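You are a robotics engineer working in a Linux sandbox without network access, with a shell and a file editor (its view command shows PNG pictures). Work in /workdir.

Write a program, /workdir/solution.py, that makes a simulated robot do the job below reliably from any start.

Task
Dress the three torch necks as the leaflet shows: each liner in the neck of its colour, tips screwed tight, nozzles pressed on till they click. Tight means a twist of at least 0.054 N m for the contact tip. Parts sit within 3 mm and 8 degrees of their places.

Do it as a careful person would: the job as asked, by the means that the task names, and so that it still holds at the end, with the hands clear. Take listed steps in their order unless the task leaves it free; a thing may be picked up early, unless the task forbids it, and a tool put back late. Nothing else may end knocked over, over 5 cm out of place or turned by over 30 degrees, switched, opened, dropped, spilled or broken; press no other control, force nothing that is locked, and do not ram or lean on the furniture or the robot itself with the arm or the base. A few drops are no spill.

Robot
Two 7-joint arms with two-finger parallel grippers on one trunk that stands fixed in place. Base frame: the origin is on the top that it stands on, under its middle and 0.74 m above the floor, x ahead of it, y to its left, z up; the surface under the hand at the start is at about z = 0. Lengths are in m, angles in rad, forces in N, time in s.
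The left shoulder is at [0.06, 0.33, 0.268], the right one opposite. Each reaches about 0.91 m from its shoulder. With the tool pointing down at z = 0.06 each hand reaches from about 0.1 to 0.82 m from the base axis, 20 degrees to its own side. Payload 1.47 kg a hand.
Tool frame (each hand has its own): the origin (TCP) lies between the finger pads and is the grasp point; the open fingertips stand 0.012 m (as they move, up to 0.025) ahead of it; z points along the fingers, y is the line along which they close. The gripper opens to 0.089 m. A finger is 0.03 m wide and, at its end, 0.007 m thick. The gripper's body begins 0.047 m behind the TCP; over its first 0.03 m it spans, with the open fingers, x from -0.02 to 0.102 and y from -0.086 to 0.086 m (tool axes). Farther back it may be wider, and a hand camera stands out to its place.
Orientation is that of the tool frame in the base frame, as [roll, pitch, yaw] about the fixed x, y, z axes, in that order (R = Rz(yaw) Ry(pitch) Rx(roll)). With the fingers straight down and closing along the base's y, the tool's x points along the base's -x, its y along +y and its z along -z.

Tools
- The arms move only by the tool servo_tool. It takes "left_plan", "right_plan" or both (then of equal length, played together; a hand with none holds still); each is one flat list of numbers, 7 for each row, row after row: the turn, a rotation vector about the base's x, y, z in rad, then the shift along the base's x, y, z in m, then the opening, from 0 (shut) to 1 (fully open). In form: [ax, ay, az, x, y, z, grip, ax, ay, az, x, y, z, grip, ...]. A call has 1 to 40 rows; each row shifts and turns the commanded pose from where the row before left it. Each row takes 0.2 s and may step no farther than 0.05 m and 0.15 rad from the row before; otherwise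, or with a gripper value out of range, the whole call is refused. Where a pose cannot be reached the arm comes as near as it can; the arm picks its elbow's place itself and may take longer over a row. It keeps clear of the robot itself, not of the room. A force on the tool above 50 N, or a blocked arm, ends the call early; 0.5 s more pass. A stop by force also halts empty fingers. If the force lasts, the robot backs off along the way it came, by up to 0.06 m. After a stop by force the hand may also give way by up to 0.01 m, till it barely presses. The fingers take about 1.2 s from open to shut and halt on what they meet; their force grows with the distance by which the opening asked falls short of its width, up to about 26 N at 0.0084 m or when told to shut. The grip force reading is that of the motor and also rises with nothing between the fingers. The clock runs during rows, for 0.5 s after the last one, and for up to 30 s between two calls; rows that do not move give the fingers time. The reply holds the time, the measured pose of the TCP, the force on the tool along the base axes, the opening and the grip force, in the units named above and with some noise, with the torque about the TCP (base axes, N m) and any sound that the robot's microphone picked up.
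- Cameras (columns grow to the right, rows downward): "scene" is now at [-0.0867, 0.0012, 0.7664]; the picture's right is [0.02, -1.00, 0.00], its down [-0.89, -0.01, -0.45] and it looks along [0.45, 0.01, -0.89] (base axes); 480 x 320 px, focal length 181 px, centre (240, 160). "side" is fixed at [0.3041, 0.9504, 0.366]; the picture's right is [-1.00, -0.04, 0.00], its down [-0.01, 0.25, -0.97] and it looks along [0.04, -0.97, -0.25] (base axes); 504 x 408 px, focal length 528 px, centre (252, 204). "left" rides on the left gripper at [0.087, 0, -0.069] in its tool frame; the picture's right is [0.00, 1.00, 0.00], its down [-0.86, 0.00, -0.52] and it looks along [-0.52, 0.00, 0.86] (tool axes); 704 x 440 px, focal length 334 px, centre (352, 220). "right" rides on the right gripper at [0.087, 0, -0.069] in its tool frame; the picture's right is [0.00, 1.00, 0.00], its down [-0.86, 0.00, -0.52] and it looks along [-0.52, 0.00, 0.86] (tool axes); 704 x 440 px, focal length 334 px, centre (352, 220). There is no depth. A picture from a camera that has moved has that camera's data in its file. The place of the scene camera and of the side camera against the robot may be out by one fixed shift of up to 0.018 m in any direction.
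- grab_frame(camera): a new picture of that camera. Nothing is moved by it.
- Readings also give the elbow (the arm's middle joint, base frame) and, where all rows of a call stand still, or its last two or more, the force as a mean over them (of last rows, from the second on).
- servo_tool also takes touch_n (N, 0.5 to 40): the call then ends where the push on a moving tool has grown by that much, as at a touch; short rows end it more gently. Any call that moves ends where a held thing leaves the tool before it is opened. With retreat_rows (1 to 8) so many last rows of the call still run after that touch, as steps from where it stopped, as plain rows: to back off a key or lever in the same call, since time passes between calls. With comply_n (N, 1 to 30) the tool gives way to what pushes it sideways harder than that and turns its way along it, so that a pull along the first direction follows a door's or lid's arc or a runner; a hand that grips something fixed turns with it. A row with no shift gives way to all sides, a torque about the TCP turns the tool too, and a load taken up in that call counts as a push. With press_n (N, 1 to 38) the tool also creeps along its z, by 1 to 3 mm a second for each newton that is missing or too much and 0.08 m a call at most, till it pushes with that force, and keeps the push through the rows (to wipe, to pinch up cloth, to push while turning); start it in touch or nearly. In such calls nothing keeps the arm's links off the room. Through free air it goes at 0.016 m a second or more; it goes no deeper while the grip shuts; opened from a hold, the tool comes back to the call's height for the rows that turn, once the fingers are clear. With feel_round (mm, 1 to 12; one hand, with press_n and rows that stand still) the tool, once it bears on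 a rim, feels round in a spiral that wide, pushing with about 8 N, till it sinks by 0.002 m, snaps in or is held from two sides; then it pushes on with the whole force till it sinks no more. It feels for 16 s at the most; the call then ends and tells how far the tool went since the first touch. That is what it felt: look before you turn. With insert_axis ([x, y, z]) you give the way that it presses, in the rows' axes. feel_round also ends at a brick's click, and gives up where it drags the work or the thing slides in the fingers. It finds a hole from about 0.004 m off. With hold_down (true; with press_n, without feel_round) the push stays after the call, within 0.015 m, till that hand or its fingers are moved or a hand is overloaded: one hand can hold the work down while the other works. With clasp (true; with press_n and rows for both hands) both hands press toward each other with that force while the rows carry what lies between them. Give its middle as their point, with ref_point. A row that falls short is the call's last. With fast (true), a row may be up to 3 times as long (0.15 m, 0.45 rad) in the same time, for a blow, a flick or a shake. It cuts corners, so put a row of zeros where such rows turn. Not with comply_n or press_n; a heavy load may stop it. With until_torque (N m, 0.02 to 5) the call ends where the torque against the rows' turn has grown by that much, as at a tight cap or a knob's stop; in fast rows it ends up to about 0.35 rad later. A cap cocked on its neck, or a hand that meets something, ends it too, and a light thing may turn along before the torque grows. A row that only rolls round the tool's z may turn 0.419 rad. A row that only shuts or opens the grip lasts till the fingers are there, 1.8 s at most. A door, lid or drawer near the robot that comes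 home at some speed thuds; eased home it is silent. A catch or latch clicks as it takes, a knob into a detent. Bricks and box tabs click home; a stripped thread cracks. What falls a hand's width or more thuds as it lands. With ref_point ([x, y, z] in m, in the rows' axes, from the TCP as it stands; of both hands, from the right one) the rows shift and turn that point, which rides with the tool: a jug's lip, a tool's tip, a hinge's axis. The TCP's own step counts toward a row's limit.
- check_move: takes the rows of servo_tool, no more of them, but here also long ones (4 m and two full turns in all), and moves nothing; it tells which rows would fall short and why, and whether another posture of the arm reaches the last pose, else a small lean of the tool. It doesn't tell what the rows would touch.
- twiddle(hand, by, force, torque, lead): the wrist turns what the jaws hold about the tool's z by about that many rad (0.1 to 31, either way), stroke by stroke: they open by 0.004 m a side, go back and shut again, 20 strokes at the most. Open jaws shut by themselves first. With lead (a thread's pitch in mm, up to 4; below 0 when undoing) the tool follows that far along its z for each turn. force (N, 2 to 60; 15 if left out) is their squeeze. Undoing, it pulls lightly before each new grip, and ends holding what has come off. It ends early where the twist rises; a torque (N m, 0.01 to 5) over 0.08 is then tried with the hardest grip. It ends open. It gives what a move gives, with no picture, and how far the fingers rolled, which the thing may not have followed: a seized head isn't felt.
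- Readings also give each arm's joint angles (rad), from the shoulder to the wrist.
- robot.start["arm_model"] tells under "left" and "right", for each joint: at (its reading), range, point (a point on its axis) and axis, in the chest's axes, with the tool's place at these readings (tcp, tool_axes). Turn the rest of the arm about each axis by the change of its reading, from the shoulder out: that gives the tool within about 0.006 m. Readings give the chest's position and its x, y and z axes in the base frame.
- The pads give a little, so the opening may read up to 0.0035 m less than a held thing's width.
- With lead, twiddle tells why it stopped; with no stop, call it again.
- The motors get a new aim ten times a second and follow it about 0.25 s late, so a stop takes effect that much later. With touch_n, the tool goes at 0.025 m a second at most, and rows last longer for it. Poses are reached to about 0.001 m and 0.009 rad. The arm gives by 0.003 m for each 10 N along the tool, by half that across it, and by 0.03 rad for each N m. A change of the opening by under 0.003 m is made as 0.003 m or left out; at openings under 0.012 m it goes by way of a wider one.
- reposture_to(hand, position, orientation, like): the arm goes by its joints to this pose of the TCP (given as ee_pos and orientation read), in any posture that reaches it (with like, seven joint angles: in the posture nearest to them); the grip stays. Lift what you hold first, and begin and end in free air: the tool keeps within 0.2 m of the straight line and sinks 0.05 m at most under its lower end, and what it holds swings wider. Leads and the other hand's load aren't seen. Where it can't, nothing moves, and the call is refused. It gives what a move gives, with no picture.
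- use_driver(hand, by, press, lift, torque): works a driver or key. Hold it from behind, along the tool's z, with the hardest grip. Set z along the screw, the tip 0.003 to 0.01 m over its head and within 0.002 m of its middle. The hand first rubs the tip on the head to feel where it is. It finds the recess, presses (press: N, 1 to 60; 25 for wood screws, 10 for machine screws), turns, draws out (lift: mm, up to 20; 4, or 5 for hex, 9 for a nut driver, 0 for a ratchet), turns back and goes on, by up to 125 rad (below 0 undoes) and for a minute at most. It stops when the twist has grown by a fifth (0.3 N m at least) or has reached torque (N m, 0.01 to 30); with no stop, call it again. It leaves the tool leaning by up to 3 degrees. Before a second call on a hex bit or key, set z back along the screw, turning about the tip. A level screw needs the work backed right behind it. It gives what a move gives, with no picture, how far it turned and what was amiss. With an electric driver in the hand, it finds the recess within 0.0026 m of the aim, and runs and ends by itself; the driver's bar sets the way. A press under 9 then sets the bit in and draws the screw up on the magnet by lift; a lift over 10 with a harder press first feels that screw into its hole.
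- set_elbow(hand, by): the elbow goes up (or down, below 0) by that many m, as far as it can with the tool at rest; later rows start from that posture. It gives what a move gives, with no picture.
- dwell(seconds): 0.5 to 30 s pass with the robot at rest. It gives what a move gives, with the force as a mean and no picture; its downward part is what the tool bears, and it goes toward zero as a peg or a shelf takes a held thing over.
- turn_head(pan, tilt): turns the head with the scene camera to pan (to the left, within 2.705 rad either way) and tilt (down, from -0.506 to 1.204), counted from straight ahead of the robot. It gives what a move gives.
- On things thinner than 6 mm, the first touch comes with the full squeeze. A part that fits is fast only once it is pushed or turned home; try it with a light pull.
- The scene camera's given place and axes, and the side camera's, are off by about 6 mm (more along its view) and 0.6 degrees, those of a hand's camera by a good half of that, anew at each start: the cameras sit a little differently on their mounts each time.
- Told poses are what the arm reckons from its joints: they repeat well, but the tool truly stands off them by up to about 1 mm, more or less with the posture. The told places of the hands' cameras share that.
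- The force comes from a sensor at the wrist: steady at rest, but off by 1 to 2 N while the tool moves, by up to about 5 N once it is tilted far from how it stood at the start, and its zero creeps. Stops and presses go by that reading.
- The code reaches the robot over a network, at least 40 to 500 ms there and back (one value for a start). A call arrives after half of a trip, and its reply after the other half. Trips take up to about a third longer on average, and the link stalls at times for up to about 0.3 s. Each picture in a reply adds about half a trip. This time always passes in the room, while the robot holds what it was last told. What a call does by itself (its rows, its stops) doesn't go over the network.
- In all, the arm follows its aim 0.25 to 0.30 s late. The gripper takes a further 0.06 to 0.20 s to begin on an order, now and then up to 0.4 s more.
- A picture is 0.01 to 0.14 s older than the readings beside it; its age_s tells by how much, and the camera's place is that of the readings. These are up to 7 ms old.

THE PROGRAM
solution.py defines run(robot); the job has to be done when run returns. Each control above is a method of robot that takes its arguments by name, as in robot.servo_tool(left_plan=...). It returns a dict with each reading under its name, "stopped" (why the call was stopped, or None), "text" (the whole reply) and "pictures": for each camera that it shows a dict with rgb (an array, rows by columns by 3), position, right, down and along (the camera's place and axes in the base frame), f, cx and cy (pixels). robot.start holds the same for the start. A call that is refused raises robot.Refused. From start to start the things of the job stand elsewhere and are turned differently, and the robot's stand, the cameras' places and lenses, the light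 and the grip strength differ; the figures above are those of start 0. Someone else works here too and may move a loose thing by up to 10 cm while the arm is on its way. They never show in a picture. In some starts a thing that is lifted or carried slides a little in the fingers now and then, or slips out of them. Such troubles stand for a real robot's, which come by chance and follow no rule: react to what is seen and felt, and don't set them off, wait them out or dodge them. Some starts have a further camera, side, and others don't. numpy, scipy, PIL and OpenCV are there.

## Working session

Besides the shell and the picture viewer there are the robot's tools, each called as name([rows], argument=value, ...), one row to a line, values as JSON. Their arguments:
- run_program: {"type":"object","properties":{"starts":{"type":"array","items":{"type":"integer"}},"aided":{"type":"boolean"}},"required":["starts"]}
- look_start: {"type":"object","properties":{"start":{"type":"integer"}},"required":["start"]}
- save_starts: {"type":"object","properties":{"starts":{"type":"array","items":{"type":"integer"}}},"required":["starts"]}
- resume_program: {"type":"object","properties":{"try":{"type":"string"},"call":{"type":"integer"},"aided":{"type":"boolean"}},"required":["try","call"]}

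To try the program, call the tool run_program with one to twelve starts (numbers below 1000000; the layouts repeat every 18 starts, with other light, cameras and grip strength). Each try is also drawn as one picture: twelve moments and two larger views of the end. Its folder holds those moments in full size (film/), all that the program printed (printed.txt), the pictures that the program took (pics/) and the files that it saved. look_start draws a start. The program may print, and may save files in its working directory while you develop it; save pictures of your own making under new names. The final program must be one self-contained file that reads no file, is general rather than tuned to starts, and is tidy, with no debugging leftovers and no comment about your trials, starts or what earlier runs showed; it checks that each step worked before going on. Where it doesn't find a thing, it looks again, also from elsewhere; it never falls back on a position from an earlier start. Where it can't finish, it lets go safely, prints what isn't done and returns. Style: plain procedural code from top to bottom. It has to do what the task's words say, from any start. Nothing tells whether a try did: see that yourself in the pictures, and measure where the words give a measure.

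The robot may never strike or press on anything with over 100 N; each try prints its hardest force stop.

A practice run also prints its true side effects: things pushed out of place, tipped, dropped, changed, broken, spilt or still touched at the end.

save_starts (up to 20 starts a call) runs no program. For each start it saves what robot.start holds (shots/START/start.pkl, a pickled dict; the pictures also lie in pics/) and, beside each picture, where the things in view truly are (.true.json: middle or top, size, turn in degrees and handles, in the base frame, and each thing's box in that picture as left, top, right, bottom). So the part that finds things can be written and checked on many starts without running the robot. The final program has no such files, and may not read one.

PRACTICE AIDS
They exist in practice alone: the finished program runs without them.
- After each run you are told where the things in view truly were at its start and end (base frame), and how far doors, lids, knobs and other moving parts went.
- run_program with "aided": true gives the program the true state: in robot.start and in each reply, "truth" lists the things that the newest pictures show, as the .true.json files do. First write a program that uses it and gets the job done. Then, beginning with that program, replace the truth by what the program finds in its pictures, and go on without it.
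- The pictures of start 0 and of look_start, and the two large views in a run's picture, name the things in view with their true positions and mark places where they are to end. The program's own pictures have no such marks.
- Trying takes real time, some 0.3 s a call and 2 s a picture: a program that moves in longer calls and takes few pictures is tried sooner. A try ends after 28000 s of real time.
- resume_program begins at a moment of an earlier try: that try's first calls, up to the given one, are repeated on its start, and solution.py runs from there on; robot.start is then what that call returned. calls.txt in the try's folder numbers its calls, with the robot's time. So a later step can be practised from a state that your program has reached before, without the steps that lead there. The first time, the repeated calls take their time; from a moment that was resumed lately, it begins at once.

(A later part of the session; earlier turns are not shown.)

```bash
cd /workdir; cat src/75_looking.py src/80_handling.py
```

```text
# ---------------------------------------------------------------- looking

# The first look round with the left hand: point looked at, the camera's bearing, rise and distance, and the opening.
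SURVEY = [((0.42, 0.30), 0.0, 1.4, 0.46, OPEN), ((0.36, 0.08), 1.2, 1.25, 0.48, 0.045),
          ((0.12, 0.12), 0.0, 1.1, 0.5, 0.03), ((0.25, 0.42), -0.7, 1.2, 0.48, OPEN)]


def snap(job, hand):
    """A picture from a hand's camera, with the shapes of the robot that may hide things in it."""
    view = make_view(job["robot"].grab_frame(camera=hand)["pictures"][hand], CAMERA, opening(job, hand))
    view["hand"] = hand
    view["boxes"] = (placed(view["tool"], gripper_boxes(view["width"])[:7])
                     + placed(tool_pose(job, other(hand)), gripper_boxes(opening(job, other(hand)))))
    view["balls"] = [(centre, size + 8 * MM) for name, arm in job["arms"].items()
                     for centre, size, link, real
                     in zip(arm_balls(arm, joints_of(job, name))[0], arm["radii"], arm["links"], arm["real"])
                     if real and (link < 5 or name != hand)]
    return view


def prepare(job, view, boxes):
    """Give a view its camera's true place and tint, and the boxes that hide things in it."""
    view["camera"], view["tint"] = view["tool"] @ job["mounts"][view["hand"]], job["tints"].get(view["hand"])
    view["depth"] = depth_picture(view, view["boxes"] + boxes, view["balls"])
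    return view


def look(job, hand, neck=None):
    return prepare(job, snap(job, hand), room_boxes(job, neck=neck, loose=False))


def looking_pose(point, bearing, rise, distance):
    """The tool's pose in which its camera looks at the point from this side, this steeply and from this far."""
    along = -np.cos(rise) * heading(bearing) - np.sin(rise) * Z
    return pose(frame(along, np.cross(heading(bearing), Z)), point - distance * along) @ inverse(CAMERA)


def hidden_share(eyes, probes, boxes, balls):
    """For each eye, the share of the probe points that it can't see."""
    directions, distances = unit(probes - eyes[:, None]), norm(probes - eyes[:, None])
    nearest = np.min([box_hits(eyes[:, None], directions, T, half) for T, half in boxes], axis=0)
    hidden = nearest < distances - 1 * MM
    for centre, size in balls:
        along = ((centre - eyes)[:, None] * directions).sum(-1)
        hidden |= (along > 0) & (along < distances) & (norm(centre - eyes)[:, None] ** 2 - along ** 2 < size ** 2)
    return hidden.mean(1)


def go_to_best(job, hand, targets, postures, costs):
    """Take the arm to the cheapest target that it has a free way to; the target's index."""
    for _ in range(4):
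        k = costs.argmin()
        route = np.isfinite(costs[k]) and free_way(job, hand, postures[k])
        if route:
            follow_route(job, hand, route, targets[k])
            return k
        costs = np.where(norm(postures - postures[k]) < 0.5, np.inf, costs)
    raise Trouble(f"the {hand} arm finds no place to work from")


def rate_looks(job, hand, probes, rises, distances, liking, body, neck=None, sweep=()):
    """Poses from which a camera sees the probes, with postures and costs; `liking` rates the lines of sight."""
    point, boxes = probes.mean(0), room_boxes(job) + list(sweep)
    rows = list(product(np.arange(0, 2 * np.pi, np.pi / 12), rises, distances))
    targets = np.array([looking_pose(point, *row) for row in rows])
    eyes = (targets @ CAMERA)[:, :3, 3]
    screens = room_boxes(job, neck=neck, loose=False) + body[0]
    costs = (8 * hidden_share(eyes, probes, screens, zip(*body[1:])) + liking(unit(eyes - point))
             + [0.4 * rises.index(rise) + 0.6 * distances.index(distance) for _, rise, distance in rows])
    return (targets, *rate_poses(job, hand, targets, costs, np.zeros(3), OPEN_GRIPPER, boxes, body, clear=0.012))


def look_at(job, point, distances=(0.22, 0.28, 0.35), shun=(), neck=None):
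    """A view of the place from whichever hand has the best one, and not along the shunned lines of sight."""
    probes = point + np.vstack([0.02 * heading(np.arange(6.0)), np.zeros(3)])
    plans = {}
    for hand in HANDS:
        body = arm_body(job, other(hand), job["park"][other(hand)])
        plans[hand] = rate_looks(job, hand, probes, (1.0, 1.25, 0.75), distances, lambda sights: sum(
            (4 * ramp(sights @ sight, 0.7, 1) for sight in shun), 0 * sights[:, 0]), body, neck)
    hand = min(HANDS, key=lambda hand: plans[hand][2].min())
    park(job, other(hand))
    go_to_best(job, hand, *plans[hand])
    set_grip(job, hand, OPEN)
    return look(job, hand, neck)


def survey(job):
    """Calibrate the hand cameras, and find the necks, the things around them and the parts."""
    views = []
    for shift in ((0, 0), (-0.05, 0.06), (0.03, -0.08)):
        for hand in HANDS:
            arm, side = job["arms"][hand], np.sign(job["arms"][hand]["foot"][1])
            park(job, other(hand))
            for spot, bearing, rise, distance, width in SURVEY:
                point = np.append(np.add(spot, shift) * [1, side], 0)
                target = looking_pose(point, side * bearing, rise, distance)[None]
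                joints, reached = solve_joints(arm, target, elbow_up_seeds(arm, target, 0))
                route = reached[0] and joint_margin(arm, joints[0]) > 0.02 and free_way(job, hand, joints[0])
                if route:
                    follow_route(job, hand, route, target[0])
                    set_grip(job, hand, width)
                    views.append(snap(job, hand))
            own = [dict(view, camera=view["tool"] @ CAMERA) for view in views if view["hand"] == hand]
            job["mounts"][hand] = camera_mount(own)[0]
            job["tints"][hand] = table_tint([prepare(job, view, job["stand"]) for view in own])
        ready = [prepare(job, dict(view), job["stand"]) for view in views]
        necks, block, leaflet = find_necks(ready), find_block(ready), find_leaflet(ready)
        if necks and block and leaflet:
            break
    if not necks:
        raise Trouble("the necks aren't to be seen")
    centre = np.mean(list(necks.values()), axis=0)
    leaflet = leaflet or box(pose(p=centre), [0.13, -0.4, 0], [0.5, 0.4, 0.3])
    fixture = fixture_boxes(ready, necks)
    job["necks"], job["block"], job["plate"] = necks, block, fixture[0]
    job["ledges"] = [fixture[:2]] + [[block]] * bool(block)
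    job["furniture"] = fixture + bound_boxes(centre) + [leaflet] + [block] * bool(block)
    for view in ready:
        update_parts(job, prepare(job, view, room_boxes(job, loose=False)))


# ---------------------------------------------------------------- keeping track of the loose parts

def evidence(fit):
    return 0.55 * float(ramp(fit, 0.2, 0.8))


def update_parts(job, view):
    """Let a view confirm, move, add or strike off parts; a part's "fit" is how far it is believed in."""
    known = [(part["kind"], part["pose"]) for part in job["parts"]]
    found = [(fit, kind, T) for fit, kind, T in detect_parts(view, job["block"], job["plate"], known)
             if unit(eye(view) - middle(kind, T))[2] > np.interp(norm(eye(view) - T[:3, 3]), [0.2, 0.26], [0.25, 0.5])]
    for part in job["parts"]:
        kind, centre = part["kind"], middle(part["kind"], part["pose"])
        away, part["seen"] = norm(centre - eye(view)), 0.0
        same = [entry for entry in found
                if entry[1] == kind and norm(middle(kind, entry[2]) - centre) < 0.008 + 0.2 * length(kind)]
        if same:
            fit, _, T = same[0]
            found = [entry for entry in found if entry is not same[0]]
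            part["fit"], part["seen"] = 1 - (1 - part["fit"]) * (1 - evidence(fit)), fit
            detail = fit * unit(eye(view) - centre)[2] / away
            if detail > 0.8 * part["detail"] or (away < 0.22 and fit > 0.6):
                part["pose"], part["detail"] = T, detail
        elif away < 0.6 and eye(view)[2] > 0.55 * away:
            corners = grid([-1, 1], [-1, 1], [0.5, 1]).reshape(-1, 3) * [radius(kind), radius(kind), length(kind)]
            if in_sight(view, apply(part["pose"], corners)).mean() > 0.8:
                if part["fit"] >= SURE:
                    note_loss(job, kind, centre)
                part["fit"] *= 0.2 if away < 0.35 else 0.6
    job["parts"] = [part for part in job["parts"] if part["fit"] > 0.07]
    for fit, kind, T in found:
        detail = 0.7 * fit / norm(T[:3, 3] - eye(view))
        job["parts"].append({"kind": kind, "pose": T, "fit": evidence(fit), "seen": fit, "detail": detail})
    for part in sorted(job["parts"], key=lambda part: part["seen"]):
        better = [entry for entry in job["parts"] if entry["seen"] > max(0.5, part["seen"])]
        if any(overlap(part["kind"], part["pose"], entry["kind"], entry["pose"]) for entry in better):
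            forget(job, part)


def forget(job, part):
    job["parts"] = [entry for entry in job["parts"] if entry is not part]


def examine(job, part):
    """Look at a doubtful part from two sides, and either learn how it lies or strike it off."""
    kind, centre = part["kind"], middle(part["kind"], part["pose"])
    views = [look_at(job, centre)]
    views.append(look_at(job, centre, shun=[unit(eye(views[0]) - centre)]))
    for view in views:
        update_parts(job, view)
    T, fit = free_fit(views, kind, part["pose"])
    resting = np.mean([follow(view, kind, part["pose"])[0] for view in views])
    rivals = [entry for entry in job["parts"] if entry is not part and overlap(kind, T, entry["kind"], entry["pose"])]
    forget(job, part)
    if fit > max([0.35] + [entry["seen"] for entry in rivals if entry["kind"] != kind]):
        for entry in rivals:
            forget(job, entry)
        lies_flat = resting > fit - 0.05 and norm(as_row(kind, T)[:3] - middle(kind, part["pose"])) < 3 * MM
        T = part["pose"] if lies_flat else T
        job["parts"].append(dict(part, pose=T, fit=0.9, detail=fit / 0.22, examined=True))


def believed(job, kind):
    return [part for part in job["parts"] if part["kind"] == kind and part["fit"] > SURE]


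def note_loss(job, kind, place):
    job["lost"].insert(0, (kind, place * [1, 1, 0]))
    job["tours"].pop(kind, None)


def search_tour(job, kind):
    """Places to look at, nearest to where such parts were lost first; each with its number of views and its ledges."""
    centre = job["necks"]["red"]
    lost = np.array([place for name, place in job["lost"] if name == kind][:3] or [centre])
    table = centre + grid(np.arange(-0.32, 0.3, 0.15), np.arange(-0.54, 0.55, 0.155), [0.01]).reshape(-1, 3)
    stops = [(0.2 * bool(k) - 0.1, place, 3, []) for k, place in enumerate(lost)] + [(0, spot, 1, []) for spot in table]
    stops += [(0.1, ledges[-1][0][:3, 3], 3, ledges) for ledges in job["ledges"]]
    return [stop[1:] for stop in sorted(stops, key=lambda stop: stop[0] + norm(lost - stop[1]).min())]


def suspect(job, fit, kind, T):
    """Note a part that is yet to be confirmed, unless one is known in that place."""
    if not any(part["kind"] == kind and overlap(kind, T, kind, part["pose"]) for part in job["parts"]):
        job["parts"].append({"kind": kind, "pose": T, "fit": 0.35, "seen": fit, "detail": fit / 0.4})


def scan(job, kind, spot, count, ledges):
    """Look at a place from several sides, till a part of this kind shows."""
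    views = []
    while len(views) < count and not believed(job, kind):
        shun = [unit(eye(view) - spot) for view in views] or [unit(job["random"].normal(size=3) + Z)]
        views.append(look_at(job, spot, (0.3, 0.36, 0.24), shun))
        update_parts(job, views[-1])
        for fit, _, T in standing_nozzles(views[-1]) if kind == "nozzle" else []:
            if fit > 0.45:
                suspect(job, fit, kind, T)
    if ledges and len(views) == count:
        fit, T = sift(views, kind, ledges)
        if fit > 0.3:
            job["parts"].append({"kind": kind, "pose": T, "fit": 0.4, "seen": fit, "detail": fit / 0.3})


def search(job, kind):
    """Go on with the tour of the table till a part of this kind is found, and examine what may be one."""
    if kind not in job["tours"]:
        job["tours"][kind] = search_tour(job, kind) * 2
    tour, spot, least = job["tours"][kind], np.zeros(3), 0.25
    while tour and not believed(job, kind):
        doubtful = [part for part in job["parts"] if part["kind"] == kind and part["fit"] > least
                    and part.get("due", 0) <= job["scans"]]
        try:
            if doubtful:
                part = max(doubtful, key=lambda part: part["fit"] - 0.5 * norm(part["pose"][:3, 3] - spot))
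                part["due"], least = job["scans"] + 4, 0.25
                examine(job, part)
            else:
                spot, least, job["scans"] = tour[0][0], 0, job["scans"] + 1
                scan(job, kind, *tour.pop(0))
        except Trouble:
            make_safe(job)


# ---------------------------------------------------------------- taking parts up, passing them over, putting them down

def back_from(T, distance):
    return shifted(T, -distance * T[:3, 2])


def grip(job, hand, kind, T, use, width):
    """Shut the fingers on a part that lies at T and should be this wide; whether they hold it."""
    least = (0.45 if use == "shift" else 0.7) * width - 0.5 * MM
    most = max(width + 3.5 * MM, opening(job, hand) - 0.013)
    set_grip(job, hand, 0)
    felt = opening(job, hand)
    if not least < felt < most:
        return False
    U = inverse(tool_pose(job, hand)) @ T
    axis, centre = U[:3, 2], middle(kind, U)
    axis = unit(axis * ([1, 0, 1] if abs(axis[1]) < 0.7 else [0, 1, 0]))
    U = pose(swing(U[:3, 2], axis) @ U[:3, :3], centre * [1, 0, 1] - axis * length(kind) / 2)
    job["held"][hand] = {"kind": kind, "pose": U, "width": felt, "use": use, "troubles": 0}
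    return True


def let_go(job, hand, slack=0.012):
    job["held"][hand] = None
    set_grip(job, hand, opening(job, hand) + slack)


def choose_grasp(job, kind):
    """The part of this kind that is the easiest to take, or else one that lies in its way; and the grasp."""
    search(job, kind)
    if not believed(job, kind):
        raise Hopeless(f"no {kind} is to be found")
    plans = [(part, plan_grasp(job, part)) for part in believed(job, kind)]
    part, grasp = min(plans, key=lambda plan: plan[1]["cost"] + 8 * (1 - plan[0]["fit"]) if plan[1] else np.inf)
    if grasp:
        return part, grasp
    if plan_grasp(job | {"parts": []}, part):
        for neighbour in sorted(job["parts"], key=lambda entry: norm(entry["pose"][:3, 3] - part["pose"][:3, 3]))[1:4]:
            grasp = neighbour["fit"] > SURE and plan_grasp(job, neighbour)
            if grasp:
                return neighbour, grasp
    part["fit"] = SURE
    raise Trouble(f"the {kind} can't be got at")


def hover_over(job, part, grasp):
    """Bring a hand before the part and look again, till the grasp suits what is seen; that grasp."""
    for _ in range(4):
        hand, kind = grasp["hand"], part["kind"]
        park(job, other(hand))
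        set_grip(job, hand, grasp["opening"])
        travel(job, hand, grasp["joints"], back_from(grasp["tool"], APPROACH))
        update_parts(job, look(job, hand))
        if part["seen"] < (0.25 if part.get("examined") else 0.4):
            part["fit"] = min(part["fit"], SURE)
            raise Trouble(f"the {kind} isn't as it was seen before")
        again = plan_grasp(job, part, near=(hand, grasp["tool"]))
        if again is None:
            break
        if (again["hand"] == hand and np.abs(again["joints"] - grasp["joints"]).max() < 0.35
                and norm(again["tool"][:3, 3] - grasp["tool"][:3, 3]) < 0.015):
            return again
        grasp = again
    raise Trouble(f"no grasp suits the {part['kind']}")


def pick(job, wanted):
    """Take up a part of this kind, or one that has to be put aside first."""
    part, grasp = choose_grasp(job, wanted)
    grasp = hover_over(job, part, grasp)
    kind, hand, target = part["kind"], grasp["hand"], grasp["tool"]
    set_grip(job, hand, grasp["opening"])
    move(job, hand, back_from(target, APPROACH - 0.01))
    if not can_move(job, hand, target):
        raise Trouble(f"the {hand} arm can't reach the {kind}")
    part["fit"] = SURE
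    if not move(job, hand, target, 0.005, touch_n=5) and norm(tool_pose(job, hand)[:3, 3] - target[:3, 3]) > 2 * MM:
        raise Trouble(f"the fingers met something on their way to the {kind}")
    settle(job, hand, np.zeros(3), target[:3, 3])
    if "liner" in kind and abs(part["pose"][2, 2]) < 0.05 and not move_by(job, hand, -4 * MM * Z, 0.0006, touch_n=2):
        move_by(job, hand, (finger_end(grasp["width"]) - finger_end(grasp["opening"]) + 0.8 * MM) * Z)
    if not grip(job, hand, kind, grasp["pose"], grasp["use"] if kind == wanted else "shift", grasp["width"]):
        set_grip(job, hand, grasp["opening"])
        raise Trouble(f"the fingers missed the {kind}")
    forget(job, part)
    if "liner" in kind and abs(part["pose"][2, 2]) > 0.95:
        move_by(job, hand, 0.024 * Z, 0.008)
    move(job, hand, back_from(job["aim"][hand], APPROACH), 0.015)


def gauge(job, hand, views):
    """Find from both hands' views how a part truly sits in the fingers; the fit."""
    held = job["held"][hand]
    kind, expected = held["kind"], held["pose"]
    tool = views[HANDS.index(hand)]["camera"] @ inverse(job["mounts"][hand])
    centre = middle(kind, expected)
    slide = np.array([3 * MM, 3 * MM, min(0.1, 2.5 * length(kind))])

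    def place(x, swell=0):
        T = tool @ pose(turn([x[4], x[2], x[5]]), centre + [x[0], x[3], x[1]]) @ shifted(expected, -centre)
        return T @ np.diag([1 + swell, 1 + swell, 1, 1])

    def score(xs):
        rows = np.hstack([apply(tool, centre + np.outer(xs[:, 0], X) + np.outer(xs[:, 1], Z)),
                          turn(np.outer(xs[:, 2], Y)) @ expected[:3, 2] @ tool[:3, :3].T])
        fits = np.mean([outline_fit(view, kind, rows, False) for view in views], axis=0)
        return fits - 0.05 * np.sqrt(norm(xs / slide))

    tries = np.random.default_rng(0).normal(size=(2400, 3)) * slide * np.linspace(0, 3, 2400)[:, None]
    first, fit = climb(score, tries, slide / 4, 4, 100)
    first = np.pad(first, (0, 5))
    items = [(view, solid_edges(kind), lambda x, k=k: place(first + x, x[6 + k])) for k, view in enumerate(views)]
    x, _ = fit_edges(items, [*slide / 4, 0.3 * MM, 0.008, 0.008, 0.03, 0.03], (2.5, 2, 1.5, 1.5))
    held["pose"] = inverse(tool) @ place(first + x)
    return fit


def taking_pose(kind, T, giver, side):
    """The other hand's grasp of the part's top, with its fingers at right angles to the giver's."""
    width = 2 * np.interp(BARE[kind] + 2 * MM, *profile(kind).T)
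    return tool_at(frame(-T[:3, 2], side * giver[:3, 1]), apply(T, BARE[kind] * Z), 0, 0, width), width


def clear_spots(job):
    """Places on the table before the robot, and how far each is from everything."""
    spots = grid(np.arange(0.15, 0.4, 0.03), np.arange(-0.33, 0.34, 0.03), [0.0]).reshape(-1, 3)
    return spots, point_gaps(spots, room_boxes(job)).min(1)


def plan_passing(job, giver):
    """Where the giver shows the part, and from which side the other hand takes it."""
    held, taker = job["held"][giver], other(giver)
    kind, toward = held["kind"], np.sign(job["arms"][taker]["foot"][1])
    spots, room = clear_spots(job)
    central = (np.abs(spots[:, 1]) < 0.16) & (spots[:, 0] > 0.2)
    shows, costs = [], []
    for spot, gap in zip(spots[central][::2], room[central][::2]):
        for height, rise, swerve in product((0.1, 0.15, 0.21), (0.8, 0.55), (0, 0.4, -0.4)):
            axis = np.cos(rise) * heading(toward * np.pi / 2 + swerve) + np.sin(rise) * Z
            tool = frame(axis, -Z) @ frame(held["pose"][:3, 2], Z).T
            shows.append(pose(tool, spot + height * Z - tool @ middle(kind, held["pose"])))
            costs.append(8 * height + ramp(gap, 0.07, 0) + abs(swerve) + abs(rise - 0.8) + 3 * abs(spot[1]))
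    shows, boxes, carried = np.array(shows), room_boxes(job), hand_boxes(job, giver, held["width"] + 0.016)
    postures, costs = rate_poses(job, giver, shows, costs, -0.05 * shows[:, :3, 2], carried, boxes,
                                 arm_body(job, taker, job["park"][taker]), clear=0.012)
    plans = []
    for k in [k for k in np.argsort(costs)[:60] if np.isfinite(costs[k])]:
        joints = solve_joints(job["arms"][giver], shows[k][None], postures[k][None], 6)[0][0]
        takes, widths = zip(*(taking_pose(kind, shows[k] @ held["pose"], shows[k], side) for side in (1, -1)))
        takes = np.array([back_from(T, 0.02) for T in takes])
        body = (placed(shows[k], gripper_boxes(held["width"]))[4:], *arm_body(job, giver, joints)[1:])
        far, rated = rate_poses(job, taker, takes, [0, 0], -0.04 * takes[:, :3, 2], gripper_boxes(widths[0] + 0.016),
                                boxes, body, clear=0.012)
        if np.isfinite(rated.min()):
            plans.append((costs[k] + rated.min(), k, joints, (1, -1)[rated.argmin()], far[rated.argmin()]))
        if len(plans) == 6:
            break
    for _, k, joints, side, far in sorted(plans, key=lambda plan: plan[:2])[:3]:
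        route = free_way(job, giver, joints)
        if route:
            return shows[k], route, side, far
    raise Trouble(f"no room to pass the {kind} over")


def pass_over(job, giver):
    """Let the other hand take the part by its top."""
    held, taker = job["held"][giver], other(giver)
    kind = held["kind"]
    park(job, taker)
    show, route, side, far = plan_passing(job, giver)
    follow_route(job, giver, route, show)
    target, width = taking_pose(kind, show @ held["pose"], show, side)
    set_grip(job, taker, width + 0.016)
    travel(job, taker, far, back_from(target, 0.06))
    gauge(job, giver, [look(job, hand) for hand in HANDS])
    T = tool_pose(job, giver) @ held["pose"]
    target, _ = taking_pose(kind, T, tool_pose(job, giver), side)
    fingers = placed(tool_pose(job, giver), gripper_boxes(held["width"]))
    depths = np.array([back_from(target, k * MM) for k in np.arange(0, 7, 0.5)])
    gaps = box_gaps(depths, gripper_boxes(width + 0.016) + finger_boxes(width), fingers)
    if gaps.max() < 1.5 * MM:
        held["use"] = "shift"
        raise Trouble(f"too little of the {kind} is bare")
    target = depths[(gaps >= 1.5 * MM).argmax()]
    move(job, taker, back_from(target, 0.035))
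    if not move(job, taker, target, 0.004, touch_n=4):
        if norm(tool_pose(job, taker)[:3, 3] - target[:3, 3]) > 4 * MM:
            raise Trouble(f"the fingers met something on their way to the {kind}")
        move(job, taker, back_from(job["aim"][taker], 1 * MM))
    if not grip(job, taker, kind, T, "fit", width):
        set_grip(job, taker, width + 0.016)
        raise Trouble(f"the fingers missed the {kind}")
    let_go(job, giver, 0.016)
    move(job, giver, back_from(job["aim"][giver], 0.05))


def put_down(job, hand):
    """Put the held part on a clear place where it is easy to take up again; rings and diffusers on an end."""
    held = job["held"][hand]
    kind, carried = held["kind"], gripper_boxes(held["width"] + 0.012) + finger_boxes(held["width"])
    spots, room = clear_spots(job)
    merit = 4 * ramp(room, 0.08, 0.02) + 12 * np.abs(norm(spots - job["arms"][hand]["foot"]) - 0.3)
    targets, costs = [], []
    for lean in np.radians(np.arange(-54, 55, 6)):
        R = turn(lean * Y) @ DOWN
        rise = min(1.0, abs(R[2] @ held["pose"][:3, 2]))
        height = rise * length(kind) / 2 + np.sqrt(1 - rise ** 2) * radius(kind)
        T = pose(R, height * Z - R @ middle(kind, held["pose"]))
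        drop = max(0.0, 1 * MM - box_gaps(T[None], carried, [TABLE])[0])
        if kind in ("ring", "diffuser"):
            cost = 150 * (height + drop - length(kind) / 2) + 5 * (rise < 0.72)
        else:
            cost = 150 * (height + drop - radius(kind))
        for k, yaw in product(np.argsort(merit)[:10], np.arange(0, 6.2, 0.39)):
            targets.append(pose(turn(yaw * Z), spots[k] + drop * Z) @ T)
            costs.append(merit[k] + cost + abs(lean) + 0.5 * abs(targets[-1][0, :3] @ held["pose"][:3, 2]))
    park(job, other(hand))
    postures, costs = rate_poses(job, hand, np.array(targets), costs, APPROACH * Z, carried, room_boxes(job),
                                 arm_body(job, other(hand)))
    target = targets[go_to_best(job, hand, np.array([shifted(T, APPROACH * Z) for T in targets]), postures, costs)]
    move(job, hand, shifted(target, 0.012 * Z), 0.01)
    move(job, hand, shifted(target, -3 * MM * Z), 0.002, touch_n=3)
    T = tool_pose(job, hand) @ held["pose"]
    let_go(job, hand)
    move_by(job, hand, APPROACH * Z)
    note_loss(job, kind, middle(kind, T))
    update_parts(job, look(job, hand))


def make_safe(job):
    """After a trouble: open what holds nothing, and draw each low hand back from whatever it is near."""
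    for hand in sorted(HANDS, key=lambda hand: bool(job["held"][hand])):
        with suppress(Trouble):
            if not job["held"][hand] and job["grip"][hand] == 0:
                set_grip(job, hand, opening(job, hand) + 0.012)
            T, carried = tool_pose(job, hand), hand_boxes(job, hand)
            boxes = room_boxes(job) + arm_body(job, other(hand))[0] + [TABLE]
            ways = [np.array([shifted(T, k * way) for k in (0, 0.01, 0.025, 0.04)]) for way in (Z, -T[:3, 2])]
            gaps = [box_gaps(way, carried, boxes) for way in ways]
            k = np.argmax([gap.sum() for gap in gaps])
            if gaps[k][0] < 0.012 or (T[2, 3] < 0.2 and gaps[k].min() > 0.01):
                job["aim"][hand] = T
                move(job, hand, ways[k][-1], 0.005, touch_n=15)
```

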